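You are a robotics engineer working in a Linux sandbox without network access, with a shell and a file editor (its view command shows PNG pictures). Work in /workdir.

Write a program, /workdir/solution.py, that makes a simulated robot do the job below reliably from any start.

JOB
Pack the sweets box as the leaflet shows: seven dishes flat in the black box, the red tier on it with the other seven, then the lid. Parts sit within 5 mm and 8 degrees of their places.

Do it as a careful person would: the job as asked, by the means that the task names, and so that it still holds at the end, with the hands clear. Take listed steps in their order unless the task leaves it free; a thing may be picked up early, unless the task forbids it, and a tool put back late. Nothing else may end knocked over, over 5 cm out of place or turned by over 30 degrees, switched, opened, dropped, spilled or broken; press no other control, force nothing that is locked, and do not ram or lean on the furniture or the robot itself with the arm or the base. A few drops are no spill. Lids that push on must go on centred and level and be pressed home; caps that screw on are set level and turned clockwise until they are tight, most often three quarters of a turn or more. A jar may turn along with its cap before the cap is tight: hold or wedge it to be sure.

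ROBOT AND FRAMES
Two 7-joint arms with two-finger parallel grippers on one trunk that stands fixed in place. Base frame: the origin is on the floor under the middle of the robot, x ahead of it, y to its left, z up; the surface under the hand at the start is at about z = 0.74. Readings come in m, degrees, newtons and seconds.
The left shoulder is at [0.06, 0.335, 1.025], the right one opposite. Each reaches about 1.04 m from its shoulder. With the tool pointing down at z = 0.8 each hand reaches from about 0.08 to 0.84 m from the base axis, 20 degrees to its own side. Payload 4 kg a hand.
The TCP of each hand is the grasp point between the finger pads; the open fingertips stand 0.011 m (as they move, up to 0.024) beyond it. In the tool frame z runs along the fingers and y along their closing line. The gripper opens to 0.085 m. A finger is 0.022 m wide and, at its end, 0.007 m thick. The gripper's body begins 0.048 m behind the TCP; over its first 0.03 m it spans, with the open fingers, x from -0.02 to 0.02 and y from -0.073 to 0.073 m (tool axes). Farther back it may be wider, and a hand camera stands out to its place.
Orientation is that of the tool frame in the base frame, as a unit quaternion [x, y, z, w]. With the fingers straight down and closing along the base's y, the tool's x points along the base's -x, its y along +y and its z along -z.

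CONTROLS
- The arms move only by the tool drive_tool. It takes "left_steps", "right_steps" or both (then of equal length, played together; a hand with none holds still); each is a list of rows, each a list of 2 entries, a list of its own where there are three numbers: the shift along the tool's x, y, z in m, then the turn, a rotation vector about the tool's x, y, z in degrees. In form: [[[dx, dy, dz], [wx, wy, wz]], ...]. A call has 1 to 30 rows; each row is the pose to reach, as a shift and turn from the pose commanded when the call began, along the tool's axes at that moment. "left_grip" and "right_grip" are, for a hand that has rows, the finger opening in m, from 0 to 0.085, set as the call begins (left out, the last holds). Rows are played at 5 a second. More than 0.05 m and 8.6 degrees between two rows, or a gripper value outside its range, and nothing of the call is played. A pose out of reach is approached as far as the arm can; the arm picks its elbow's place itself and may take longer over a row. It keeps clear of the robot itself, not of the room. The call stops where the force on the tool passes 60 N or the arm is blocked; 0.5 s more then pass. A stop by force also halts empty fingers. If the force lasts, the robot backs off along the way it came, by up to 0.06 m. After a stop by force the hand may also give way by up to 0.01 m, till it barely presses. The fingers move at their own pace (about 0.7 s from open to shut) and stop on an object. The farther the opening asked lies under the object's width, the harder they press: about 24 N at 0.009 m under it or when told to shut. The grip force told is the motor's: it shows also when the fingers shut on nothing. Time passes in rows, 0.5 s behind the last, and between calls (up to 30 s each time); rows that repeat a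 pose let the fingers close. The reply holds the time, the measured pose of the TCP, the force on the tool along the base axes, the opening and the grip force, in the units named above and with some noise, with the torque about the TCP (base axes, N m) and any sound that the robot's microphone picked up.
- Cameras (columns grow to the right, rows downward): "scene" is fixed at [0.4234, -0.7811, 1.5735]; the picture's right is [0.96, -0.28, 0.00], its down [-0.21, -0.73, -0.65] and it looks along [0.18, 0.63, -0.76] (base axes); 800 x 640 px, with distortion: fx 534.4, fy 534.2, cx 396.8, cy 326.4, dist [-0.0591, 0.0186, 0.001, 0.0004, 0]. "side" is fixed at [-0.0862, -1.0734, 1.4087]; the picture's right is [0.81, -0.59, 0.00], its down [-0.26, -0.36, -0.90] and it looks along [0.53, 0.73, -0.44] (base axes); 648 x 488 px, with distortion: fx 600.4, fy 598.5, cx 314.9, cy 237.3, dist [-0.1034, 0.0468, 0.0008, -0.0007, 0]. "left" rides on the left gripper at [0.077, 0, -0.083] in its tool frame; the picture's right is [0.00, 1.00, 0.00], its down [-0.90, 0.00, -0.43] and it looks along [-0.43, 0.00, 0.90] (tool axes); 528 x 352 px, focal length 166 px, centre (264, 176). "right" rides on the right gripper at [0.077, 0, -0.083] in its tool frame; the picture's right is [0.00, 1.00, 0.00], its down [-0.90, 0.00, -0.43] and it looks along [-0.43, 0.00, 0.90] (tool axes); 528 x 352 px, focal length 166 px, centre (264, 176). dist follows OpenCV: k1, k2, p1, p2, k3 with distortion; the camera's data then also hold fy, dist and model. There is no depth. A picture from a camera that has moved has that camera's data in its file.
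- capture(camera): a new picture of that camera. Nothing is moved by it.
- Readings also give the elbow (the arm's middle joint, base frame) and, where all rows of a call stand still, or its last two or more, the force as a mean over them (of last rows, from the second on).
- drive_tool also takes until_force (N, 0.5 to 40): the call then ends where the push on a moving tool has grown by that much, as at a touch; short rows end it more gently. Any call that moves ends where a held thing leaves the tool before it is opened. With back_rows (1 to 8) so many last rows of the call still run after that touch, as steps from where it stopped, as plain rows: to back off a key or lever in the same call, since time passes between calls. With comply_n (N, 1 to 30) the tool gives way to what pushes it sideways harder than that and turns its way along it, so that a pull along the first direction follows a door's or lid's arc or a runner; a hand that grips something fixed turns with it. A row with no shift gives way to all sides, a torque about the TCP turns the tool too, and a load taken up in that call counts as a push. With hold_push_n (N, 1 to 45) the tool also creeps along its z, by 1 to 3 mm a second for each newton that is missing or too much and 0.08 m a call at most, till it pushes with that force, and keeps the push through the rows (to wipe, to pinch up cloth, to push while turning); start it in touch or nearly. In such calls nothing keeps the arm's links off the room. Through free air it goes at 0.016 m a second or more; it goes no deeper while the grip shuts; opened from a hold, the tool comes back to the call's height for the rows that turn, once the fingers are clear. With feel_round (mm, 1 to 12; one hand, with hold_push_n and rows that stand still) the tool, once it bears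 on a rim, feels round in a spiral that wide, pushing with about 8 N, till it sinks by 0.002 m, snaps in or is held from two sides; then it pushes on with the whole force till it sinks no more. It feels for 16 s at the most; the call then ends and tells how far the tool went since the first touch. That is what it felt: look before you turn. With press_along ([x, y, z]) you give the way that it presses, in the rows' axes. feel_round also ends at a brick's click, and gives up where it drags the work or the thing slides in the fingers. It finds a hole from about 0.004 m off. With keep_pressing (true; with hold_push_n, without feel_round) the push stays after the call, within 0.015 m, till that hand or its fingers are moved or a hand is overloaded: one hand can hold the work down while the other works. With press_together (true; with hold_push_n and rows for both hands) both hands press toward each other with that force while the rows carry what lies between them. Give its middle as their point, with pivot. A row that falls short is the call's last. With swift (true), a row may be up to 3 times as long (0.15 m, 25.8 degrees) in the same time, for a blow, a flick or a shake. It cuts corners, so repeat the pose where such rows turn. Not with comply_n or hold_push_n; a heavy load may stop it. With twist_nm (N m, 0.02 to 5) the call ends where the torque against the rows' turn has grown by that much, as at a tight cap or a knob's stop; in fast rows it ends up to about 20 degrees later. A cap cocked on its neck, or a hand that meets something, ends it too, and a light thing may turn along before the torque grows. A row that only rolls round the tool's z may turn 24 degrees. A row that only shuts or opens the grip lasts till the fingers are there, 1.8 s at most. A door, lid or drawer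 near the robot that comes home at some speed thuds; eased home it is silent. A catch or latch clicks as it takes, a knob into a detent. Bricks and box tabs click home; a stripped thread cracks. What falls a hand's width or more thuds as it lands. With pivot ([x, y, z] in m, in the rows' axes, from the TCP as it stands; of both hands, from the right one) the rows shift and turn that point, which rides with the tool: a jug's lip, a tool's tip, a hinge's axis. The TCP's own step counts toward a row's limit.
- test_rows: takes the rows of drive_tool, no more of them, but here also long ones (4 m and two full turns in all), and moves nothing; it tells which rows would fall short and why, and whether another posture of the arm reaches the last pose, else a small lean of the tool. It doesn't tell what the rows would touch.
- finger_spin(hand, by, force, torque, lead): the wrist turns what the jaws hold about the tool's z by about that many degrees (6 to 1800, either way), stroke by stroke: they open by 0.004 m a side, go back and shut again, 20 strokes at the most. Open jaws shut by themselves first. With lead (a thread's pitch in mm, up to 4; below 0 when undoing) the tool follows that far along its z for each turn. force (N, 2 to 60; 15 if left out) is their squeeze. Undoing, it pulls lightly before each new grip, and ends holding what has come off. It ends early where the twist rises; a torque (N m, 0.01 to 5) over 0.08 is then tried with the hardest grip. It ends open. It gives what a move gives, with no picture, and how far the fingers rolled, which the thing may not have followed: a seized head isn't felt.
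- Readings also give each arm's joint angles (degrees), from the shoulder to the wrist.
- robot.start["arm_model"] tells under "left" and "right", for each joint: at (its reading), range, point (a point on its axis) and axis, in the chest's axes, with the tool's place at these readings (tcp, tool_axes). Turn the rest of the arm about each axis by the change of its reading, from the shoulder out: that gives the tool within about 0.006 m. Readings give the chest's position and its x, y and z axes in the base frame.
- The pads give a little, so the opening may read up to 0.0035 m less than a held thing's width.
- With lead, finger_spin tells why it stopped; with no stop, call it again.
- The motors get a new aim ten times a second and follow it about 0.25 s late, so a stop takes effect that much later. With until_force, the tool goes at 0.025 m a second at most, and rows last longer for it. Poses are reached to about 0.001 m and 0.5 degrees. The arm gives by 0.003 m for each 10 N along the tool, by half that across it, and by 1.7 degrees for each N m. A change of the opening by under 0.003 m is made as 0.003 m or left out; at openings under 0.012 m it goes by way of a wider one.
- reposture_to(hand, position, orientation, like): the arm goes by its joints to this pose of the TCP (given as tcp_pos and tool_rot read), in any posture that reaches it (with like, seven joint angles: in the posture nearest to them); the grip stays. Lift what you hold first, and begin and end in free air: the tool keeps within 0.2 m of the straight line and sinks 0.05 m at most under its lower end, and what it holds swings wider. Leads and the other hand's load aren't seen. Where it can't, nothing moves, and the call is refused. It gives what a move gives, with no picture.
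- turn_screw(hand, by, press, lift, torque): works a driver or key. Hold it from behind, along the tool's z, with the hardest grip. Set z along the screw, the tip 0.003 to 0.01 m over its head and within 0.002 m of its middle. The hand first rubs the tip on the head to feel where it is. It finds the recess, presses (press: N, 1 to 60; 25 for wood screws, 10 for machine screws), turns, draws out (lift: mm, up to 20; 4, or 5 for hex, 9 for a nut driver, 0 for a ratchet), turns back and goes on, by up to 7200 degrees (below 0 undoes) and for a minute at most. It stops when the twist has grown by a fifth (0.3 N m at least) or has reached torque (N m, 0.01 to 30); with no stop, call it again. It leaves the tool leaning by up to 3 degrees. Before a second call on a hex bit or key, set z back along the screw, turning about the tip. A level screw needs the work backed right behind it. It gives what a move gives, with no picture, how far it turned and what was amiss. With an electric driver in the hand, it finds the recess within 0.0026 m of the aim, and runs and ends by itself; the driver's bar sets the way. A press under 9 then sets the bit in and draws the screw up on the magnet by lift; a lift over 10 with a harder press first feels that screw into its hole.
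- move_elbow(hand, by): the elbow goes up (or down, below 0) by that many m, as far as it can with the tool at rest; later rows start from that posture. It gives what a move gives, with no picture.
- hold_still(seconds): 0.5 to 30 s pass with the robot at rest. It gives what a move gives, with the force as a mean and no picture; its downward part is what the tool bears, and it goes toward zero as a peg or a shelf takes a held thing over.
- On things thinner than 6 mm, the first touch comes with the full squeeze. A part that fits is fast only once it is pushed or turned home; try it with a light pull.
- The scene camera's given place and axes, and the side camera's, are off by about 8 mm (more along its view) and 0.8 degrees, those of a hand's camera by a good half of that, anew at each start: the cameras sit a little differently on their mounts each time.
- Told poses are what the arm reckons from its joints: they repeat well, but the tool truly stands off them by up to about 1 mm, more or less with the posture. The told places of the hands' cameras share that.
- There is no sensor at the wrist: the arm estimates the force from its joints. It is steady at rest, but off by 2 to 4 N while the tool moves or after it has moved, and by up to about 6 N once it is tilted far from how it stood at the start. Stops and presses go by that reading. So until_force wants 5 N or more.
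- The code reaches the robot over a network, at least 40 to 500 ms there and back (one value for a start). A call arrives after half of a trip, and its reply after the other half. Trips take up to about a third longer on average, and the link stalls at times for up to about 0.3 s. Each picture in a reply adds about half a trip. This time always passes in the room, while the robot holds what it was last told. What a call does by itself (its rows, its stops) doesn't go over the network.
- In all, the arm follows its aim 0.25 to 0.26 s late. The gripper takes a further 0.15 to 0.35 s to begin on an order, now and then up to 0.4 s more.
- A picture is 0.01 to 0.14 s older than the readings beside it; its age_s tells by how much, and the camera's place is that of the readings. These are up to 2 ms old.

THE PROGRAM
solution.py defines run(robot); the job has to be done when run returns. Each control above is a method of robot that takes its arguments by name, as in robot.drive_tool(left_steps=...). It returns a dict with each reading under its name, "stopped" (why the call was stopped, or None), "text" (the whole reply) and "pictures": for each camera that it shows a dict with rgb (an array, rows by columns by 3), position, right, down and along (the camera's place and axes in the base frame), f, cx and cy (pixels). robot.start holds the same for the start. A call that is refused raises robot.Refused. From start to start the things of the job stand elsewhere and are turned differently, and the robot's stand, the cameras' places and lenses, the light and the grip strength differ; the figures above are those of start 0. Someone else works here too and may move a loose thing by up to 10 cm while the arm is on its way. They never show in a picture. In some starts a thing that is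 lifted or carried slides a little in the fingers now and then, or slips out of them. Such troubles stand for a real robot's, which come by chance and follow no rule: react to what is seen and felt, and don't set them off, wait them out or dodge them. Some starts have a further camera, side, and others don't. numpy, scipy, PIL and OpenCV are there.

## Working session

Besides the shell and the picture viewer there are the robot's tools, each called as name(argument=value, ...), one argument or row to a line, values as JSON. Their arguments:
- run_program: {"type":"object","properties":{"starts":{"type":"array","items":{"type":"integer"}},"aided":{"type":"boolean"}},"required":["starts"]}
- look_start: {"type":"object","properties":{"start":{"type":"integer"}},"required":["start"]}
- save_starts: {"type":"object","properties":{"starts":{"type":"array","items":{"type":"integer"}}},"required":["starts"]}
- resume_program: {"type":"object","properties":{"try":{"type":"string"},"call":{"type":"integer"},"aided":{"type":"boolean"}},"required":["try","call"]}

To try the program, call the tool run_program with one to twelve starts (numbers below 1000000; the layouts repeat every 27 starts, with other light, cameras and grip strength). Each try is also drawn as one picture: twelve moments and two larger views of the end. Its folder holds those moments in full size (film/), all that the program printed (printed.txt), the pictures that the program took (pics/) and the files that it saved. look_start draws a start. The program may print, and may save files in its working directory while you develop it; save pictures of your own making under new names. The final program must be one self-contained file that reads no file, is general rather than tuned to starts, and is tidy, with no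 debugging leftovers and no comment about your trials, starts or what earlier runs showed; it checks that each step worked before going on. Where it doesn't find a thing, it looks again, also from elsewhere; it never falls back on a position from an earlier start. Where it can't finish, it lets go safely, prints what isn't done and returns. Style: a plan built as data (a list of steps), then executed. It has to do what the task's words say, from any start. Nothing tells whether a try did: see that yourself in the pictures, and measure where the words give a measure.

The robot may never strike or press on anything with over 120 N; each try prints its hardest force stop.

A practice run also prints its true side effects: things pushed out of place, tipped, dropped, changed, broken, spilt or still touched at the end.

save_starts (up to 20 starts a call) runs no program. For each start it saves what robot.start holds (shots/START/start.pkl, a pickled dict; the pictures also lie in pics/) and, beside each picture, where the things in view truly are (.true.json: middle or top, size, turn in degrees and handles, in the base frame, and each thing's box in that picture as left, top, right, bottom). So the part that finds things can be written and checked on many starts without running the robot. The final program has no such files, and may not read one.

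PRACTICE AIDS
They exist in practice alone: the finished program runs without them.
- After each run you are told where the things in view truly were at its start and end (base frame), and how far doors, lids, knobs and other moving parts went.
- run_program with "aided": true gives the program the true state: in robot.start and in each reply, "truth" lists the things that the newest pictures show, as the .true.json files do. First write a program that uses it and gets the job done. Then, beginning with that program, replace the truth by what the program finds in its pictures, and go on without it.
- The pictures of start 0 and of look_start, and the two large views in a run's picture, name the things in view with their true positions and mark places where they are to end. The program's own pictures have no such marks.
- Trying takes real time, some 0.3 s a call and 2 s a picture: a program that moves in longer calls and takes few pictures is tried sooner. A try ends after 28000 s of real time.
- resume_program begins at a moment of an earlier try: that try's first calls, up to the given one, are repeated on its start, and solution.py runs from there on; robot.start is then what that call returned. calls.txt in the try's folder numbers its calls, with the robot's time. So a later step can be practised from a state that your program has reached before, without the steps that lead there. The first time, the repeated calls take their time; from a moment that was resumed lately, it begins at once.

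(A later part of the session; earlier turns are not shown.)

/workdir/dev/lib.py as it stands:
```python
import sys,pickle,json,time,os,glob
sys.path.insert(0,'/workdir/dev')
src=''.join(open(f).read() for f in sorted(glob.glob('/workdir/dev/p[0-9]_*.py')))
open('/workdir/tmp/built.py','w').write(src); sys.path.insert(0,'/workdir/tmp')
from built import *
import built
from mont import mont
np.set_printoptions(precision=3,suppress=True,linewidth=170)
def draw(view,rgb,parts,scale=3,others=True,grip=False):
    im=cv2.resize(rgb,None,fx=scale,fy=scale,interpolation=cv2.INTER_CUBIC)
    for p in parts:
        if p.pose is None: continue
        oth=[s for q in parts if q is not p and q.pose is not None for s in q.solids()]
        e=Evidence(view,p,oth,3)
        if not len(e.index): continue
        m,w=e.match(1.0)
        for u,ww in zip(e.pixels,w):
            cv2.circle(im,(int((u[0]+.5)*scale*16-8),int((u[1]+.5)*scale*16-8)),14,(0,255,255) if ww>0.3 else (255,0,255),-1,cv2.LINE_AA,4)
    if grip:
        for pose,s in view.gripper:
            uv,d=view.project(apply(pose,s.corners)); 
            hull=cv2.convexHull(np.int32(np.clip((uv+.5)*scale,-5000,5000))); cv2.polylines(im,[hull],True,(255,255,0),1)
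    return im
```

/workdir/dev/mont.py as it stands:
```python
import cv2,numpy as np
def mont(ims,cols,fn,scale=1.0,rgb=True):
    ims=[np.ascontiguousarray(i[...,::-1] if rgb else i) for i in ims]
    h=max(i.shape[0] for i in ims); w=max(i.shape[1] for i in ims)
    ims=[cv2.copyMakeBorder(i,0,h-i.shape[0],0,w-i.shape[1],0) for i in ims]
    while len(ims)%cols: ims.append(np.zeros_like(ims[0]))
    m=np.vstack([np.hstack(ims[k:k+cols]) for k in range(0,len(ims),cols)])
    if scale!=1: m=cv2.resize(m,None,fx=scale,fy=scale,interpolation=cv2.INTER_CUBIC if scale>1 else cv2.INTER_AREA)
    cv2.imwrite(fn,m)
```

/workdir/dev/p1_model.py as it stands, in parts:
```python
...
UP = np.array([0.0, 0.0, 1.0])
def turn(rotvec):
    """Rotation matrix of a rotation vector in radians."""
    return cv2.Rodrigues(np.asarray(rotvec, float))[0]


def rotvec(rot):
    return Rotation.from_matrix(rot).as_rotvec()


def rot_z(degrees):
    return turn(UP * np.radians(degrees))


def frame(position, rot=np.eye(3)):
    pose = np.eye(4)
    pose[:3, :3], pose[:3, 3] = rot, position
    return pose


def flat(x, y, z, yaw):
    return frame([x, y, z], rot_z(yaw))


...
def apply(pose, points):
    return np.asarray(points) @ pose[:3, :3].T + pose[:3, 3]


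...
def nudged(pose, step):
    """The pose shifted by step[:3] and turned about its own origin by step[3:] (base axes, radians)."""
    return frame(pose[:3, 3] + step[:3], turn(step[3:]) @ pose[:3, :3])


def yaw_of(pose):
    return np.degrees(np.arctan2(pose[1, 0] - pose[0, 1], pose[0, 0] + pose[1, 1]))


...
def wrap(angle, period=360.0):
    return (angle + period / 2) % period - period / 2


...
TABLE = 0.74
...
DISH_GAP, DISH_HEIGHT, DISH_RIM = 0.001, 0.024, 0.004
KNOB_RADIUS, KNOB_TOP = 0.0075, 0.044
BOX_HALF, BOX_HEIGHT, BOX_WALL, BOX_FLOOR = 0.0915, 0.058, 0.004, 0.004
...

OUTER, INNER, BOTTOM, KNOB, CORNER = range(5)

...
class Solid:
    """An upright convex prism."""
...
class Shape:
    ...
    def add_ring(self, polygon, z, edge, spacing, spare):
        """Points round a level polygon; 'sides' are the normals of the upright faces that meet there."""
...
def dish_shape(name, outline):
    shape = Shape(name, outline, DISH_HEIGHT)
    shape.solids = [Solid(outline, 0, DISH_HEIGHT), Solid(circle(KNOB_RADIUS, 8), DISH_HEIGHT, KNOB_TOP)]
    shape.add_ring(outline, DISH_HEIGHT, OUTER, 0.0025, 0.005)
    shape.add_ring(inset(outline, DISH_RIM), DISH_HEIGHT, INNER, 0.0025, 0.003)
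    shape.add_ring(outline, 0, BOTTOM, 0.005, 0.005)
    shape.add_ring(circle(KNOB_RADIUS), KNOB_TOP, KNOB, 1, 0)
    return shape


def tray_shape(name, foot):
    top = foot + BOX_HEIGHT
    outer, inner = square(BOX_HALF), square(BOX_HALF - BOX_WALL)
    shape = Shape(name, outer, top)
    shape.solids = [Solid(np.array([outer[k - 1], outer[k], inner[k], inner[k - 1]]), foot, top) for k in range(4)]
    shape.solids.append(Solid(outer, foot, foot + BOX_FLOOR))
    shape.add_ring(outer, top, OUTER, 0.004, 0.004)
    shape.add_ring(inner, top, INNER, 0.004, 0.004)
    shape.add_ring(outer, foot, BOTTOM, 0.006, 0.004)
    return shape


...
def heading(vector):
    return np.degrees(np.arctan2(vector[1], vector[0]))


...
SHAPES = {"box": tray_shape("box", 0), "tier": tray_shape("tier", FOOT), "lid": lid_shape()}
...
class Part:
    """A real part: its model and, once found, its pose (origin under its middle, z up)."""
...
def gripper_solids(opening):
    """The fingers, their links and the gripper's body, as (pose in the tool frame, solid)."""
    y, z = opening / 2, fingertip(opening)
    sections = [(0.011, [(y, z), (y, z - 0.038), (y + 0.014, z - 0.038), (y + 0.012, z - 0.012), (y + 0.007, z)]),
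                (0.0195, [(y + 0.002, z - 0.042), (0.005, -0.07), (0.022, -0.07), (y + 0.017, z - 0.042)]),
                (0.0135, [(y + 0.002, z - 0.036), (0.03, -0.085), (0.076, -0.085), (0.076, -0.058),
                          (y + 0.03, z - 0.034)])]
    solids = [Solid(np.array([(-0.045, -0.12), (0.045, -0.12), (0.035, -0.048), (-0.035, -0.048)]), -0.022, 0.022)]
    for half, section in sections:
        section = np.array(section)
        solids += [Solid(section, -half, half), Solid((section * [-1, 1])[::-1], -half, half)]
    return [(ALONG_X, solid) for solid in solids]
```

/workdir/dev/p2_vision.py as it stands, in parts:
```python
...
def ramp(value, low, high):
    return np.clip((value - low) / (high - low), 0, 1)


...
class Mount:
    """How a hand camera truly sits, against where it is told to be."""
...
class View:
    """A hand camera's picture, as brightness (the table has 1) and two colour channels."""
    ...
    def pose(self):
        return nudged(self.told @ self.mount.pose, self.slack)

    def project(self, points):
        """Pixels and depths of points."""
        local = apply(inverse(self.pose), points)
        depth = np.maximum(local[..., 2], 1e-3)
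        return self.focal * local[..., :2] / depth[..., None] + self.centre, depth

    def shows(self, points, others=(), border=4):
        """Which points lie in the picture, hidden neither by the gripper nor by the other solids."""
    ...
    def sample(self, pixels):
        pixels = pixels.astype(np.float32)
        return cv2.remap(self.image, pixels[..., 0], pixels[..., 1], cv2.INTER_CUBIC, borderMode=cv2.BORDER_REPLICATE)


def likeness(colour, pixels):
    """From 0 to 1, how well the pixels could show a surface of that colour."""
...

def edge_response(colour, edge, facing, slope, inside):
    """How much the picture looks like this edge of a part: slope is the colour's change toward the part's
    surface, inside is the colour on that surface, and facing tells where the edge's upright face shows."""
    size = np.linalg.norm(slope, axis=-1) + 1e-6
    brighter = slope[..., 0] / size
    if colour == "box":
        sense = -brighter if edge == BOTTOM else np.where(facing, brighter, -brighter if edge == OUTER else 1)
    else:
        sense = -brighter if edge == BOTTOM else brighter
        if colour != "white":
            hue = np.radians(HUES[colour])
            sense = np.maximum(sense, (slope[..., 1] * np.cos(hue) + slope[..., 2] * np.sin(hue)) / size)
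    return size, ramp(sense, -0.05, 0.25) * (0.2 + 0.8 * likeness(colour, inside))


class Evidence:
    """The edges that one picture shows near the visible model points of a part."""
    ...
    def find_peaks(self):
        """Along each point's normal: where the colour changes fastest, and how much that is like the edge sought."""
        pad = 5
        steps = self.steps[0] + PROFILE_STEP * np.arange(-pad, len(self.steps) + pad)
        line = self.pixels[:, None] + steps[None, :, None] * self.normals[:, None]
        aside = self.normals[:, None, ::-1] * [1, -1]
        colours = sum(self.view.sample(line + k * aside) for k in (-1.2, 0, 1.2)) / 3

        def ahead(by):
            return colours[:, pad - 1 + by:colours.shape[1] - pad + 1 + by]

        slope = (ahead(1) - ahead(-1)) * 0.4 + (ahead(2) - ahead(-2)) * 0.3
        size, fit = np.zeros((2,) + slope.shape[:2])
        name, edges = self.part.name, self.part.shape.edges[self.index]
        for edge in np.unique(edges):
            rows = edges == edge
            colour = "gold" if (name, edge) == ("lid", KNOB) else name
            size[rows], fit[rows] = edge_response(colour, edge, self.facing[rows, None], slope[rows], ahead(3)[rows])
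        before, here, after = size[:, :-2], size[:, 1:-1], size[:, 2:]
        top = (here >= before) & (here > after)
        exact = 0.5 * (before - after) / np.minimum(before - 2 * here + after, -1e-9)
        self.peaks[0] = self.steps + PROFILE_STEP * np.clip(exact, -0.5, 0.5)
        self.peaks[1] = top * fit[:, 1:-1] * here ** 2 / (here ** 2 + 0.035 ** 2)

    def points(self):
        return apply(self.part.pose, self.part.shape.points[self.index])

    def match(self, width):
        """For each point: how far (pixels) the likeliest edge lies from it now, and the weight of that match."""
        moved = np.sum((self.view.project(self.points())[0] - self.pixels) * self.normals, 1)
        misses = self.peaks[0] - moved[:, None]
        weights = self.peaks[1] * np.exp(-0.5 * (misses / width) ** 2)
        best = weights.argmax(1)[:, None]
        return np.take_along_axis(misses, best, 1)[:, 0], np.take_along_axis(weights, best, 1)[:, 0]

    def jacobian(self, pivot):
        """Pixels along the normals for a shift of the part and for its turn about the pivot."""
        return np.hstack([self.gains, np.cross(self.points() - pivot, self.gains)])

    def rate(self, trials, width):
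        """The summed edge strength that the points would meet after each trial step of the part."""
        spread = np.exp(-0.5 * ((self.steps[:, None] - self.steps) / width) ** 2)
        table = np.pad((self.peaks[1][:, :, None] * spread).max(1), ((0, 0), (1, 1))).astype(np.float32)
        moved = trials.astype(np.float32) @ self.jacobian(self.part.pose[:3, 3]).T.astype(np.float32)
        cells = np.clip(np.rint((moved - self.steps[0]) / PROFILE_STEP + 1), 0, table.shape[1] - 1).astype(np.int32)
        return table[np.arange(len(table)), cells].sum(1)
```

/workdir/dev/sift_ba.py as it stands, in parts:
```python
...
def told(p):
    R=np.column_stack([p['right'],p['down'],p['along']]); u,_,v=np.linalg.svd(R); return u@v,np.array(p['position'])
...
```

View /workdir/tmp/m1.png

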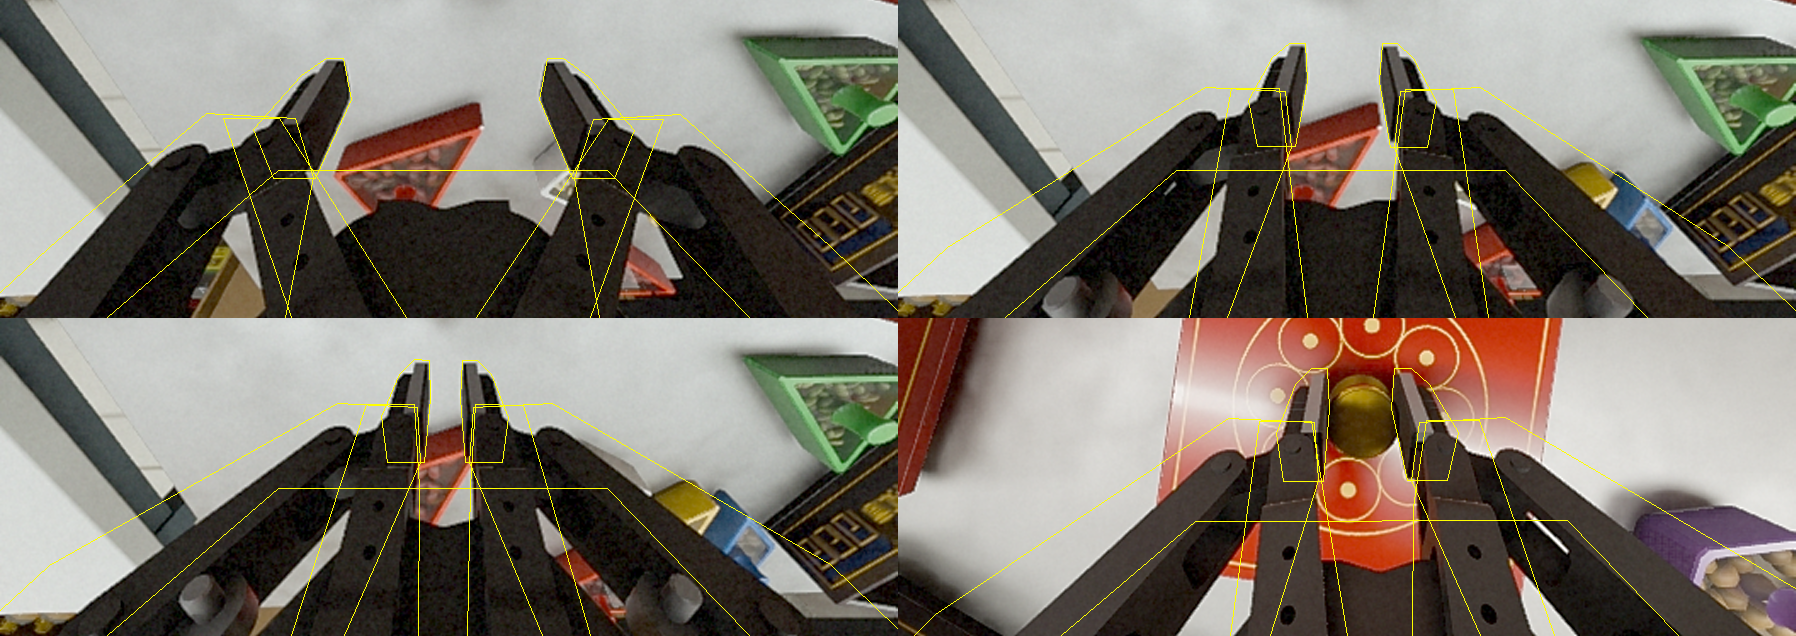

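```bash
cd /workdir; python3 - <<'E'
s=open('dev/p1_model.py').read()
a=s.index("    sections = [(0.011"); b=s.index("    for half, section in sections")
s=s[:a]+'''    sections = [(0.011, [(y, z), (y, z - 0.04), (y + 0.014, z - 0.04), (y + 0.012, z - 0.012), (y + 0.007, z)]),
                (0.0135, [(y, z - 0.04), (y, z - 0.06), (y + 0.035, z - 0.06), (y + 0.035, z - 0.048),
                          (y + 0.016, z - 0.04)]),
                (0.0195, [(y + 0.001, z - 0.052), (0.007, -0.075), (0.022, -0.075), (y + 0.017, z - 0.052)]),
                (0.0135, [(y + 0.018, z - 0.048), (0.03, -0.095), (0.076, -0.095), (0.076, -0.072),
                          (y + 0.035, z - 0.048)])]
    solids = [Solid(np.array([(-0.045, -0.12), (0.045, -0.12), (0.035, -0.052), (-0.035, -0.052)]), -0.022, 0.022)]
'''+s[b:]
open('dev/p1_model.py','w').write(s)
E
cat >> dev/p2_vision.py <<'E'


def obstacles(parts, but=None):
    return [solid for part in parts if part is not but and part.pose is not None for solid in part.solids()]


def spread(shift, height, lean, yaw):
    """Standard deviations of a pose along and about the base axes, from millimetres and degrees."""
    return np.r_[np.array([shift, shift, height]) / 1000, np.radians([lean, lean, yaw])]


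RESTING, LOOSE = spread(50, 0.4, 0.1, 50), spread(50, 20, 15, 50)
ARM_SLACK, MOUNT_SPREAD = spread(0.35, 0.35, 0.06, 0.06), spread(6, 6, 0.7, 0.7)
EDGE_NOISE = 0.6


def difference(pose, reference):
    return np.r_[pose[:3, 3] - reference[:3, 3], rotvec(pose[:3, :3] @ reference[:3, :3].T)]


def search(views, part, others, shift, angle):
    """Slide and turn the part on its support, within these bounds, to where its edges meet the most edges."""
    for _ in range(2):
        step = max(shift / 9, 0.0004)
        shifts = np.arange(-shift, shift + 1e-9, step)
        angles = np.radians(angle) * np.linspace(-1, 1, 2 * int(min(10, 1 + np.radians(angle) * part.shape.radius / step)) + 1)
        trials = np.zeros((len(shifts) ** 2 * len(angles), 6))
        trials[:, [0, 1, 5]] = list(itertools.product(shifts, shifts, angles))
        rates = -1e-3 * np.linalg.norm(trials, axis=1)
        for view in views:
            scale = view.focal / max(view.project(part.pose[:3, 3] + UP * part.shape.top)[1], 0.08)
            reach = min(40.0, np.ceil(3 + scale * (1.4 * shift + np.radians(angle) * part.shape.radius)))
            evidence = Evidence(view, part, others, reach)
            if len(evidence.index):
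                rates = rates + evidence.rate(trials, max(0.7, 0.6 * step * scale))
        part.pose = nudged(part.pose, trials[rates.argmax()])
        shift, angle = min(shift, 2.5 * step), min(angle, max(2.0, angle / 3))
        if shift < 0.002:
            break


def adjust(views, priors, parts, mounts=(), widths=(1.5, 0.8)):
    """Least-squares fit of poses to the pictures' edges.

    priors maps each part to be fitted to (expected pose, its spread); the other parts only hide edges.
    The mounts given are fitted too. Returns for each part the edge weight found, the number of points
    looked for, and the standard deviations of its pose.
    """
    blocks = [*priors, *mounts, *(views if len(views) > 1 else [])]
    column = {block: slice(6 * k, 6 * k + 6) for k, block in enumerate(blocks)}
    for width in widths:
        found = [Evidence(view, part, obstacles(parts, part), 2 + 2 * np.ceil(width))
                 for view in views for part in priors]
        found = [evidence for evidence in found if len(evidence.index)]
        for _ in range(4):
            normal, pull = np.zeros((6 * len(blocks),) * 2), np.zeros(6 * len(blocks))
            for block in blocks:
                if block in priors:
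                    off, sigma = difference(block.pose, priors[block][0]), priors[block][1]
                elif block in mounts:
                    off, sigma = difference(block.pose, np.eye(4)), MOUNT_SPREAD
                else:
                    off, sigma = block.slack, ARM_SLACK
                normal[column[block], column[block]] += np.diag(sigma ** -2.0)
                pull[column[block]] -= off / sigma ** 2
            for evidence in found:
                misses, weights = evidence.match(width)
                view = evidence.view
                by_camera = -evidence.jacobian(view.pose[:3, 3])
                terms = [(evidence.part, evidence.jacobian(evidence.part.pose[:3, 3])), (view, by_camera),
                         (view.mount, by_camera @ np.kron(np.eye(2), view.told[:3, :3]))]
                terms = [(column[block], jacobian) for block, jacobian in terms if block in column]
                for rows, first in terms:
                    weighted = first.T * weights / EDGE_NOISE ** 2
                    pull[rows] += weighted @ misses
                    for columns, second in terms:
                        normal[rows, columns] += weighted @ second
            step = np.linalg.solve(normal, pull)
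            for block in blocks:
                if isinstance(block, View):
                    block.slack = block.slack + step[column[block]]
                else:
                    block.pose = nudged(block.pose, step[column[block]])
    sigmas = np.sqrt(np.diag(np.linalg.inv(normal)))
    return {part: Fit(sum(evidence.match(1.0)[1].sum() for evidence in found if evidence.part is part),
                      sum(len(evidence.index) for evidence in found if evidence.part is part), sigmas[column[part]])
            for part in priors}


@dataclass
class Fit:
    weight: float
    count: int
    sigmas: np.ndarray

    @property
    def share(self):
        return self.weight / max(self.count, 25)
E
cat > dev/geo2.py <<'E'
import sys; sys.path.insert(0,'dev')
from lib import *
L=pickle.load(open('runs/006_start2/log.pkl','rb')); M=pickle.load(open('runs/006_start2/mount.pkl','rb'))
mounts={h:Mount(frame(m[:3],turn(m[3:])),True) for h,m in M.items()}
views=[View(l['pictures'][l['hand']],mounts[l['hand']],0.085) for l in L]
parts=[Part(SHAPES[n],P) for n,P in pickle.load(open('tmp/things2.pkl','rb'))]
t=time.time()
for p in parts:
    vs=sorted(views,key=lambda v:np.linalg.norm((v.pose[:3,3]-p.pose[:3,3])[:2]))[:4]
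    search(vs,p,obstacles(parts,p),0.008 if p.name=='orange' else 0.003,30 if p.name=='orange' else 2)
P0=[p.pose for p in parts]
pri={p:(p.pose,spread(50,1,0.02,50)) for p in parts}
r=adjust(views,pri,parts,list(mounts.values()),(2,1.2,0.8)); print(time.time()-t)
for h,m in mounts.items(): print(h,m.pose[:3,3]*1000,np.degrees(rotvec(m.pose[:3,:3])))
for p,q in zip(parts,P0): print(p.name,p.pose[:3,3]*1000,round(yaw_of(p.pose),2),round(r[p].share,2),r[p].count)
print('slack',np.std([v.slack for v in views],0)*[1e3,1e3,1e3,57,57,57])
pickle.dump(([(p.name,p.pose) for p in parts],{h:m.pose for h,m in mounts.items()},[v.slack for v in views]),open('tmp/fit2.pkl','wb'))
rows={}
for v in views:
    for p in parts:
        e=Evidence(v,p,obstacles(parts,p),7)
        if len(e.index)<5: continue
        m,w=e.match(2.0); s=p.shape
        out=s.sides[e.index]@p.pose[:3,:3].T*np.where(s.edges[e.index]==INNER,-1,1)[:,None]
        A=np.column_stack([np.sum(e.gains*out,1)/1000,e.gains[:,2]/1000,np.ones(len(m)),m,w])
        for ed in range(4):
            for f in (0,1):
                k=(s.edges[e.index]==ed)&(e.facing==f)
                rows.setdefault(('dish' if p.name not in('box','tier','lid') else p.name,ed,f),[]).append(A[k])
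for k in sorted(rows):
    A=np.vstack(rows[k])
    if len(A)<30: continue
    res=[]
    for cols in ([0,1],[0,1,2]):
        w=A[:,4].copy()
        for it in range(10):
            x=np.linalg.lstsq(A[:,cols]*np.sqrt(w)[:,None],A[:,3]*np.sqrt(w),rcond=None)[0]; rr=A[:,3]-A[:,cols]@x; w=A[:,4]/(1+(rr/0.4)**2)
        res.append((x,np.median(abs(rr))))
    print(k[0],['OUTER','INNER','BOTTOM','KNOB'][k[1]],k[2],len(A),'w %.2f'%A[:,4].mean(),'out,z',res[0][0],'%.2f'%res[0][1],'| +px',res[1][0],'%.2f'%res[1][1])
E
python3 dev/geo2.py
```

```text
14.183512210845947
left [-0.255  1.648 -7.262] [-0.432  0.335 -0.322]
right [-6.976 -0.584  1.608] [0.019 0.126 0.205]
box [588.591  92.197 738.562] 164.28 0.68 6493
tier [835.655 193.511 738.581] -92.46 0.79 5398
lid [841.202 -98.596 738.656] -173.29 0.84 4085
red [589.816 531.91  741.898] 159.17 0.87 3696
red [454.561 355.055 741.889] 92.79 0.89 4108
green [683.975 258.193 742.245] 1.72 0.82 4190
blue [522.061 248.147 742.195] 1.34 0.85 3760
white [598.845 391.784 741.948] 14.49 0.8 3390
yellow [555.414 311.39  742.06 ] -90.94 0.82 3076
yellow [778.892 357.228 742.443] -43.31 0.8 1907
teal [ 723.016 -413.568  743.151] 72.02 0.81 2612
teal [672.359 -88.795 742.426] 7.05 0.85 4500
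purple [ 805.484 -296.145  742.987] -1.95 0.78 3094
purple [ 502.667 -196.659  742.608] 23.01 0.78 2617
pink [ 562.406 -328.297  742.864] 104.4 0.76 2310
pink [568.209 -86.582 742.413] 2.46 0.78 3553
orange [ 663.783 -232.746  742.577] -1.62 0.84 3895
slack [0.48  1.238 0.381 0.089 0.067 0.042]
box OUTER 0 1682 w 0.82 out,z [ 0.211 -0.082] 0.14 | +px [ 0.22  -0.07   0.021] 0.14
box OUTER 1 1082 w 0.76 out,z [ 0.201 -0.091] 0.10 | +px [ 0.19  -0.084 -0.021] 0.10
box INNER 0 1052 w 0.69 out,z [-0.421 -0.   ] 0.29 | +px [-0.262 -0.105 -0.301] 0.28
box INNER 1 1645 w 0.59 out,z [-0.274 -0.033] 0.18 | +px [-0.213  0.05  -0.147] 0.18
box BOTTOM 1 1026 w 0.92 out,z [-0.003  0.162] 0.11 | +px [0.109 0.118 0.118] 0.11
dish OUTER 0 12217 w 0.88 out,z [-0.01  -0.275] 0.17 | +px [-0.168 -0.307 -0.174] 0.17
dish OUTER 1 7826 w 0.92 out,z [-0.168 -0.107] 0.23 | +px [-0.508  0.133 -0.466] 0.20
dish INNER 0 8173 w 0.95 out,z [0.008 0.138] 0.12 | +px [ 0.293  0.012 -0.347] 0.12
dish INNER 1 10939 w 0.90 out,z [-0.002  0.166] 0.10 | +px [ 0.07   0.188 -0.083] 0.10
dish BOTTOM 1 4051 w 0.79 out,z [0.035 0.369] 0.25 | +px [0.044 0.365 0.01 ] 0.25
dish KNOB 0 1807 w 0.57 out,z [ 0.148 -2.682] 0.90 | +px [ 0.461 -2.484  0.403] 0.90
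dish KNOB 1 1681 w 0.54 out,z [ 0.351 -1.544] 1.01 | +px [-0.415 -1.245 -0.947] 0.97
lid OUTER 0 2057 w 0.91 out,z [-0.148  0.029] 0.16 | +px [-0.049  0.065  0.088] 0.16
lid OUTER 1 768 w 0.97 out,z [-0.355 -0.617] 0.12 | +px [-0.618 -0.391 -0.393] 0.10
lid BOTTOM 1 779 w 0.88 out,z [0.078 0.667] 0.19 | +px [0.292 0.336 0.412] 0.15
lid KNOB 0 252 w 0.76 out,z [ 1.48 -0.51] 0.30 | +px [ 1.151 -0.651 -0.327] 0.30
lid KNOB 1 233 w 0.79 out,z [-0.208 -0.764] 0.68 | +px [-1.387 -0.452 -1.157] 0.58
tier OUTER 0 1235 w 0.92 out,z [0.125 0.125] 0.14 | +px [ 0.106  0.117 -0.021] 0.14
tier OUTER 1 974 w 0.94 out,z [ 0.265 -0.056] 0.09 | +px [ 0.258 -0.052 -0.01 ] 0.09
tier INNER 0 926 w 0.82 out,z [-0.631 -0.095] 0.21 | +px [-0.263 -0.276 -0.474] 0.14
tier INNER 1 1189 w 0.76 out,z [-0.399  0.033] 0.55 | +px [ 0.646  0.567 -1.41 ] 0.47
tier BOTTOM 1 1073 w 0.90 out,z [-0.088 -0.023] 0.13 | +px [ 0.051 -0.057  0.128] 0.12
```

```bash
cd /workdir; sed -i 's/DISH_GAP, DISH_HEIGHT, DISH_RIM = .*/DISH_GAP, DISH_HEIGHT, DISH_RIM = 0.001, 0.0275, 0.004/; s/BOX_HALF, BOX_HEIGHT, BOX_WALL, BOX_FLOOR = .*/BOX_HALF, BOX_HEIGHT, BOX_WALL, BOX_FLOOR = 0.0915, 0.058, 0.0045, 0.004/; s/LID_TOP, LID_KNOB_RADIUS, LID_KNOB_TOP = .*/LID_TOP, LID_KNOB_RADIUS, LID_KNOB_TOP = 0.011, 0.0145, 0.038/' dev/p1_model.py
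cat > dev/geo2.py <<'E'
import sys; sys.path.insert(0,'dev')
from lib import *
L=pickle.load(open('runs/006_start2/log.pkl','rb')); F,M,_=pickle.load(open('tmp/fit2.pkl','rb'))
rows={}; sides={}
for h in('left','right'):
  mount=Mount(M[h],True)
  views=[View(l['pictures'][h],mount,0.085) for l in L if l['hand']==h]
  parts=[Part(SHAPES[n],flat(P[0,3],P[1,3],TABLE,yaw_of(P))) for n,P in F]
  pri={p:(p.pose,spread(50,0.3,0.02,50)) for p in parts}
  r=adjust(views,pri,parts,[mount],(2,1.2,0.8))
  print(h,mount.pose[:3,3]*1000,np.degrees(rotvec(mount.pose[:3,:3])))
  print([(p.name,*np.round(p.pose[:3,3]*1000,1).tolist()) for p in parts if r[p].count>1000])
  print('slack',np.std([v.slack for v in views],0)*[1e3,1e3,1e3,57,57,57])
  for v in views:
    for p in parts:
        e=Evidence(v,p,obstacles(parts,p),7)
        if len(e.index)<5 or np.linalg.norm(v.pose[:3,3]-p.pose[:3,3])>0.3: continue
        m,w=e.match(1.5); s=p.shape
        out=s.sides[e.index]@p.pose[:3,:3].T*np.where(s.edges[e.index]==INNER,-1,1)[:,None]
        A=np.column_stack([np.sum(e.gains*out,1)/1000,e.gains[:,2]/1000,np.ones(len(m)),m,w])
        for ed in range(4):
            for f in (0,1):
                k=(s.edges[e.index]==ed)&(e.facing==f)
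                rows.setdefault(('dish' if p.name not in('box','tier','lid') else p.name,ed,f),[]).append(A[k])
        if p.name not in('box','tier','lid'):
          for i in np.flatnonzero((s.edges[e.index]==INNER)&(w>0.5)):
            sides.setdefault((p.name,int(round(heading(-s.sides[e.index[i]])))),[]).append((m[i]/A[i,0],s.points[e.index[i]]@s.tangents[e.index[i]]))
for k in sorted(rows):
    A=np.vstack(rows[k])
    if len(A)<30: continue
    res=[]
    for cols in ([0,1],[0,1,2]):
        w=A[:,4].copy()
        for it in range(10):
            x=np.linalg.lstsq(A[:,cols]*np.sqrt(w)[:,None],A[:,3]*np.sqrt(w),rcond=None)[0]; rr=A[:,3]-A[:,cols]@x; w=A[:,4]/(1+(rr/0.4)**2)
        res.append((x,np.median(abs(rr))))
    print(k[0],['OUTER','INNER','BOTTOM','KNOB'][k[1]],k[2],len(A),'w %.2f'%A[:,4].mean(),'out,z',res[0][0],'%.2f'%res[0][1],'| +px',res[1][0],'%.2f'%res[1][1])
print([(k,round(float(np.median(np.array(v)[:,0])),2),round(float(np.degrees(np.polyfit(np.array(v)[:,1]*1000,np.clip(np.array(v)[:,0],-1,1),1)[0])),1)) for k,v in sorted(sides.items())])
E
python3 dev/geo2.py
```

```text
left [ 0.137  1.88  -8.572] [-0.434  0.321 -0.231]
[('box', 588.0, 90.9, 739.9), ('tier', 835.1, 191.8, 739.9), ('lid', 840.1, -100.3, 740.7), ('red', 590.0, 531.3, 739.5), ('red', 454.1, 354.1, 739.6), ('green', 683.8, 256.7, 739.9), ('blue', 521.6, 246.9, 739.9), ('white', 598.7, 390.7, 739.5), ('yellow', 555.1, 310.2, 739.7), ('yellow', 778.9, 355.7, 740.0), ('teal', 671.7, -90.5, 740.1)]
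slack [0.532 0.848 0.417 0.083 0.096 0.044]
right [-7.405 -0.395  0.516] [0.027 0.137 0.191]
[('box', 588.4, 93.6, 739.9), ('tier', 835.3, 194.9, 739.9), ('lid', 840.9, -97.1, 740.5), ('teal', 723.1, -412.7, 740.5), ('teal', 672.1, -87.3, 739.9), ('purple', 805.5, -295.0, 740.4), ('purple', 502.2, -195.5, 740.0), ('pink', 562.1, -327.3, 740.2), ('pink', 567.9, -85.1, 740.0), ('orange', 663.6, -231.5, 740.0)]
slack [0.581 0.904 0.339 0.061 0.058 0.036]
box OUTER 0 1398 w 0.84 out,z [ 0.062 -0.048] 0.10 | +px [ 0.069 -0.036  0.02 ] 0.10
box OUTER 1 535 w 0.72 out,z [ 0.069 -0.128] 0.11 | +px [ 0.065 -0.125 -0.007] 0.11
box INNER 0 552 w 0.70 out,z [-0.053 -0.014] 0.31 | +px [ 0.078 -0.114 -0.279] 0.30
box INNER 1 1389 w 0.58 out,z [ 0.053 -0.015] 0.14 | +px [ 0.043 -0.031  0.027] 0.14
box BOTTOM 1 463 w 0.90 out,z [0.021 0.504] 0.10 | +px [ 0.001  0.517 -0.024] 0.10
dish OUTER 0 10071 w 0.89 out,z [ 0.058 -0.363] 0.15 | +px [-0.059 -0.38  -0.127] 0.15
dish OUTER 1 5706 w 0.92 out,z [-0.073 -0.019] 0.22 | +px [-0.401  0.163 -0.442] 0.20
dish INNER 0 6165 w 0.95 out,z [0.037 0.071] 0.11 | +px [ 0.347 -0.032 -0.369] 0.10
dish INNER 1 8962 w 0.92 out,z [0.022 0.157] 0.10 | +px [ 0.09   0.173 -0.076] 0.10
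dish BOTTOM 1 2854 w 0.55 out,z [-0.214  2.618] 0.31 | +px [0.159 2.286 0.444] 0.29
dish KNOB 0 1558 w 0.76 out,z [ 0.48  -0.594] 0.31 | +px [ 0.353 -0.62  -0.153] 0.31
dish KNOB 1 1393 w 0.73 out,z [ 0.422 -0.492] 0.41 | +px [ 0.318 -0.426 -0.133] 0.41
lid OUTER 0 976 w 0.93 out,z [ 0.085 -0.075] 0.12 | +px [0.342 0.012 0.24 ] 0.11
lid KNOB 0 115 w 0.78 out,z [ 0.242 -1.126] 0.34 | +px [-0.331 -1.184 -0.501] 0.34
lid KNOB 1 92 w 0.87 out,z [ 0.252 -0.042] 0.33 | +px [-1.063 -0.427 -1.164] 0.28
tier OUTER 0 463 w 0.92 out,z [0.009 0.135] 0.10 | +px [-0.178  0.142 -0.174] 0.10
tier OUTER 1 176 w 0.93 out,z [ 0.076 -0.198] 0.09 | +px [ 0.016 -0.126 -0.128] 0.09
tier INNER 0 169 w 0.71 out,z [-0.197 -0.143] 0.29 | +px [-0.256 -0.049  0.144] 0.29
tier INNER 1 457 w 0.70 out,z [-0.165  0.346] 0.45 | +px [ 1.876  0.494 -2.303] 0.39
tier BOTTOM 1 150 w 0.91 out,z [0.139 0.808] 0.09 | +px [-0.142  1.119 -0.361] 0.09
[(('blue', -90), 0.02, 0.1), (('blue', -45), 0.03, 0.0), (('blue', 90), 0.09, -0.0), (('blue', 135), -0.01, -0.1), (('green', -90), 0.07, 0.0), (('green', 0), 0.15, -0.0), (('green', 135), 0.02, -0.0), (('orange', -150), -0.04, -0.3), (('orange', -90), 0.05, 0.1), (('orange', -30), 0.13, 0.1), (('orange', 30), 0.13, 0.0), (('orange', 90), 0.05, 0.1), (('orange', 150), -0.05, -0.0), (('pink', -157), -0.06, 0.2), (('pink', -90), 0.03, -0.0), (('pink', -23), 0.05, 0.0), (('pink', 90), 0.02, -0.0), (('purple', -180), 0.1, -0.0), (('purple', -90), 0.05, -0.1), (('purple', -30), 0.13, -0.0), (('purple', 23), 0.11, -0.1), (('purple', 90), 0.08, -0.0), (('red', -135), 0.1, 0.0), (('red', -45), 0.07, 0.0), (('red', 90), 0.03, 0.0), (('teal', -150), -0.01, -0.0), (('teal', -90), 0.03, -0.1), (('teal', 0), 0.12, -0.0), (('teal', 90), 0.0, -0.1), (('teal', 157), -0.02, 0.0), (('white',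 -135), -0.11, 0.0), (('white', -45), 0.04, 0.1), (('white', 45), 0.1, 0.0), (('white', 135), -0.05, -0.0), (('yellow', -135), 0.03, -0.0), (('yellow', 0), 0.04, -0.0), (('yellow', 135), 0.06, -0.1)]
```

```bash
cd /workdir; python3 - <<'E'
s=open('dev/p1_model.py').read()
s=s.replace("KNOB_RADIUS, KNOB_TOP = 0.0075, 0.044","DISH_CHAMFER, KNOB_RADIUS, KNOB_TOP = 0.0026, 0.0079, 0.0436")
s=s.replace("shape.add_ring(outline, 0, BOTTOM, 0.005, 0.005)","shape.add_ring(outline, DISH_CHAMFER, BOTTOM, 0.005, 0.005)")
s=s.replace("shape.add_ring(outer, foot, BOTTOM, 0.006, 0.004)","shape.add_ring(outer, foot + 0.0006, BOTTOM, 0.006, 0.004)")
s=s.replace("0.011, 0.0145, 0.038","0.0114, 0.0147, 0.0378").replace("OUTER, INNER, BOTTOM, KNOB, CORNER = range(5)","OUTER, INNER, BOTTOM, KNOB = range(4)")
open('dev/p1_model.py','w').write(s)
s=open('dev/p2_vision.py').read()
s=s.replace("spread(0.35, 0.35, 0.06, 0.06)","spread(0.6, 0.4, 0.08, 0.06)")
s=s.replace('''def edge_response(colour, edge, facing, slope, inside):
    """How much the picture looks like this edge of a part: slope is the colour's change toward the part's
    surface, inside is the colour on that surface, and facing tells where the edge's upright face shows."""
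    size = np.linalg.norm(slope, axis=-1) + 1e-6
''','''def edge_sense(colour, edge, facing, slope, size):
    """From 0 to 1, whether the picture changes the way it does at this edge of a part.

    slope is the change toward the part's surface, size its length; facing tells where the edge's upright
    face is turned to the camera.
    """
''')
s=s.replace('''    return size, ramp(sense, -0.05, 0.25) * (0.2 + 0.8 * likeness(colour, inside))
''','''    return ramp(sense, -0.05, 0.25)


def strength(size):
    return size ** 2 / (size ** 2 + 0.035 ** 2)
''')
s=s.replace('''        size, fit = np.zeros((2,) + slope.shape[:2])
''','''        size, fit = np.linalg.norm(slope, axis=-1) + 1e-6, np.zeros(slope.shape[:2])
''')
s=s.replace('''            size[rows], fit[rows] = edge_response(colour, edge, self.facing[rows, None], slope[rows], ahead(3)[rows])
''','''            fit[rows] = (edge_sense(colour, edge, self.facing[rows, None], slope[rows], size[rows])
                         * (0.2 + 0.8 * likeness(colour, ahead(3)[rows])))
''')
s=s.replace("top * fit[:, 1:-1] * here ** 2 / (here ** 2 + 0.035 ** 2)","top * fit[:, 1:-1] * strength(here)")
s+='''

class Plan:
    """A picture laid onto a level plane, with how its colours change in each direction."""
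    CELL, TURNS = 0.002, 24

    def __init__(self, view, corner, cells, z):
        x, y = np.meshgrid(*(corner[k] + self.CELL * np.arange(cells) for k in (0, 1)), indexing="ij")
        points = np.dstack([x, y, np.full_like(x, z)])
        self.image = view.sample(np.clip(view.project(points)[0], -10, 2000))
        coarse = points[2::4, 2::4]
        shown = view.shows(coarse.reshape(-1, 3)).reshape(coarse.shape[:2]).astype(np.float32)
        self.shown = cv2.resize(shown, (cells, cells))
        self.to_camera = (view.pose[:3, 3] - points)[..., :2].astype(np.float32)
        self.slopes = [cv2.Sobel(self.image, cv2.CV_32F, dx, 1 - dx, scale=1 / 8) for dx in (0, 1)]
        self.steepest = sum(np.sum(slope ** 2, -1) for slope in self.slopes) + 1e-9

    def responses(self, colour, edge):
        """For each direction of an edge's upright face: how much each cell looks like that edge."""
        like = 0.15 + 0.85 * likeness(colour, self.image)
        maps = []
        for angle in np.arange(self.TURNS) * 2 * np.pi / self.TURNS:
            side = np.array([np.cos(angle), np.sin(angle)], np.float32)
            facing = self.to_camera @ side > 0
            inward = side if edge == BOTTOM else side
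            slope = -inward[0] * self.slopes[0] - inward[1] * self.slopes[1]
            size = np.sqrt(np.einsum("ijk,ijk->ij", slope, slope)) + 1e-6
            inside = cv2.warpAffine(like, np.float32([[1, 0, side[1]], [0, 1, side[0]]]), like.shape)
            response = edge_sense(colour, edge, facing, slope, size) * inside * strength(size)
            response *= (size ** 2 / self.steepest) ** 2 * (facing if edge == BOTTOM else 1)
            maps.append((response * self.shown + 0.2 * (1 - self.shown)).astype(np.float32))
        return maps


def propose(view, shape, base, around, within, count):
    """The likeliest poses of a level part of this shape that stands at the base height near a point."""
    margin = int(shape.radius / Plan.CELL) + 2
    inner = int(2 * within / Plan.CELL)
    corner = np.asarray(around[:2]) - within - margin * Plan.CELL
    tray = shape.name in ("box", "tier")
    edges = [OUTER, BOTTOM] if tray else [OUTER] if shape.name == "lid" else [OUTER, INNER]
    plans, maps = {}, {}
    for edge in edges:
        z = base + shape.points[shape.edges == edge][0, 2]
        if z not in plans:
            plans[z] = Plan(view, corner, inner + 2 * margin, z)
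        maps[edge] = plans[z].responses(shape.name, edge)
    chosen = np.flatnonzero(np.isin(shape.edges, edges))
    chosen = chosen[::max(1, len(chosen) // 50)]
    best, best_yaw = np.zeros((2, inner, inner), np.float32)
    for yaw in np.arange(0, shape.period, min(6, np.degrees(0.004 / shape.radius))):
        rot = rot_z(yaw)
        cells = np.rint(shape.points[chosen] @ rot.T / Plan.CELL).astype(int) + margin
        sides = shape.sides[chosen] @ rot.T
        turns = np.rint(np.arctan2(sides[:, 1], sides[:, 0]) / (2 * np.pi) * Plan.TURNS).astype(int) % Plan.TURNS
        total = np.zeros_like(best)
        for edge, direction, (i, j, _) in zip(shape.edges[chosen], turns, cells):
            total += maps[edge][direction][i:i + inner, j:j + inner]
        best_yaw[total > best] = yaw
        np.maximum(best, total, out=best)
    poses = []
    while len(poses) < count and best.max() > 0.26 * len(chosen):
        i, j = np.unravel_index(best.argmax(), best.shape)
        poses.append(flat(*(corner + Plan.CELL * (np.array([i, j]) + margin)), base, best_yaw[i, j]))
        best[max(0, i - 6):i + 7, max(0, j - 6):j + 7] = 0
    return poses
'''
s=s.replace("""            inward = side if edge == BOTTOM else side
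            slope = -inward[0] * self.slopes[0] - inward[1] * self.slopes[1]""","""            slope = -side[0] * self.slopes[0] - side[1] * self.slopes[1]""")
open('dev/p2_vision.py','w').write(s)
E
cat > dev/truth.py <<'E'
from lib import *
def truth_parts(T):
    out=[]
    for t in T:
        n={'sweets box':'box','upper tier':'tier','sweets box lid':'lid'}.get(t['name'],t['name'].split()[0])
        s=SHAPES[n]; off=-90 if n=='yellow' else 0
        o=s.outline@rot_z(off)[:2,:2].T; c=(o.max(0)+o.min(0))/2
        p=np.array(t['centre'][:2])-rot_z(t['yaw'])[:2,:2]@c
        out.append(Part(s,flat(*p,t['foot_top_z'][0] if 'foot_top_z' in t else TABLE,t['yaw']+off)))
    return out
def start_truth(i):
    th={}
    for c in ['scene','side','left','right']:
        for x in json.load(open(f'/workdir/shots/{i%27}/pics/000_{c}.true.json'))['things']: th[(x['name'],tuple(x['centre']))]=x
    return truth_parts(th.values())
E
cat > tmp/det.py <<'E'
import sys; sys.path.insert(0,'dev')
from truth import *
cv2.setNumThreads(1)
rows=[]
for i in range(int(sys.argv[1]),27,2):
    s=pickle.load(open(f'shots/{i}/start.pkl','rb')); T=start_truth(i)
    for h in('left','right'):
        v=View(s['pictures'][h],Mount(),0.085); t=time.time()
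        for n,sh in SHAPES.items():
            if n in ('red','green','blue','yellow','white','tier') and h=='right' or n in('purple','teal','pink','orange','lid') and h=='left': continue
            c=v.pose[:3,3]+[0.15,0,0]; found=[]
            for P in propose(v,sh,TABLE,c,0.28,4):
                p=Part(sh,P); search([v],p,[],0.003,4); f=adjust([v],{p:(p.pose,spread(50,6,0.5,50))},[p],widths=(2,1))[p]
                m=[q for q in T if q.name==n and np.linalg.norm(q.pose[:2,3]-p.pose[:2,3])<0.025 and abs(wrap(yaw_of(q.pose)-yaw_of(p.pose),sh.period))<8]
                if not any(q in found for q in m): rows.append((i,h,n,'T' if m else 'F',f.share,f.count,p.pose))
                found+=m
            for q in T:
                if q.name==n and q not in found and np.abs(q.pose[:2,3]-c[:2]).max()<0.27:
                    rows.append((i,h,n,'M',v.shows(apply(q.pose,sh.points)).mean(),0,q.pose))
    print(i,round(time.time()-t,1),end='; ',flush=True)
pickle.dump(rows,open(f'tmp/det{sys.argv[1]}.pkl','wb'))
E
export OMP_NUM_THREADS=1; python3 tmp/det.py 0 & python3 tmp/det.py 1; wait
cat > tmp/det_s.py <<'E'
import pickle,numpy as np
R=pickle.load(open('tmp/det0.pkl','rb'))+pickle.load(open('tmp/det1.pkl','rb'))
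print()
for n in sorted({r[2] for r in R}):
    T=sorted(r[4] for r in R if r[2]==n and r[3]=='T'); F=sorted(r[4] for r in R if r[2]==n and r[3]=='F'); M=[(r[0],round(float(r[4]),2)) for r in R if r[2]==n and r[3]=='M' and r[4]>0.7]
    print(n,len(T),np.round(np.percentile(T,[0,10,50,90]),2) if T else '','F',len(F),np.round(F[-5:],2),'missed',M)
E
python3 tmp/det_s.py
```

```text
1 3.3; 0 3.6; 3 2.6; 2 2.3; 5 2.4; 4 2.2; 7 2.2; 6 3.4; 9 3.5; 8 2.4; 10 2.5; 11 2.4; 12 2.4; 13 2.7; 14 2.4; 15 2.4; 16 2.5; 17 2.5; 18 2.2; 19 2.4; 20 2.2; 21 2.5; 22 2.5; 23 2.3; 24 2.2; 25 2.2; 26 2.4; 
blue 26 [0.6  0.68 0.79 0.93] F 20 [0.46 0.47 0.48 0.49 0.64] missed []
box 48 [0.42 0.48 0.65 0.8 ] F 23 [0.49 0.51 0.52 0.55 0.56] missed []
green 26 [0.59 0.65 0.78 0.9 ] F 54 [0.75 0.84 0.86 0.87 0.89] missed []
lid 21 [0.   0.54 0.86 0.95] F 52 [0.83 0.85 0.85 0.87 0.89] missed []
orange 0  F 97 [0.89 0.92 0.92 0.93 0.96] missed []
pink 39 [0.56 0.64 0.84 0.9 ] F 45 [0.58 0.6  0.61 0.7  0.74] missed []
purple 35 [0.5  0.53 0.66 0.85] F 61 [0.43 0.44 0.44 0.46 0.53] missed []
red 52 [0.49 0.65 0.74 0.88] F 41 [0.61 0.61 0.64 0.68 0.68] missed []
teal 38 [0.59 0.67 0.79 0.87] F 44 [0.48 0.48 0.52 0.57 0.64] missed []
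tier 14 [0.36 0.64 0.73 0.88] F 48 [0.64 0.65 0.67 0.82 0.84] missed []
white 21 [0.75 0.76 0.85 0.91] F 29 [0.39 0.4  0.43 0.48 0.57] missed []
yellow 40 [0.45 0.7  0.84 0.92] F 44 [0.59 0.6  0.7  0.79 0.91] missed []
```

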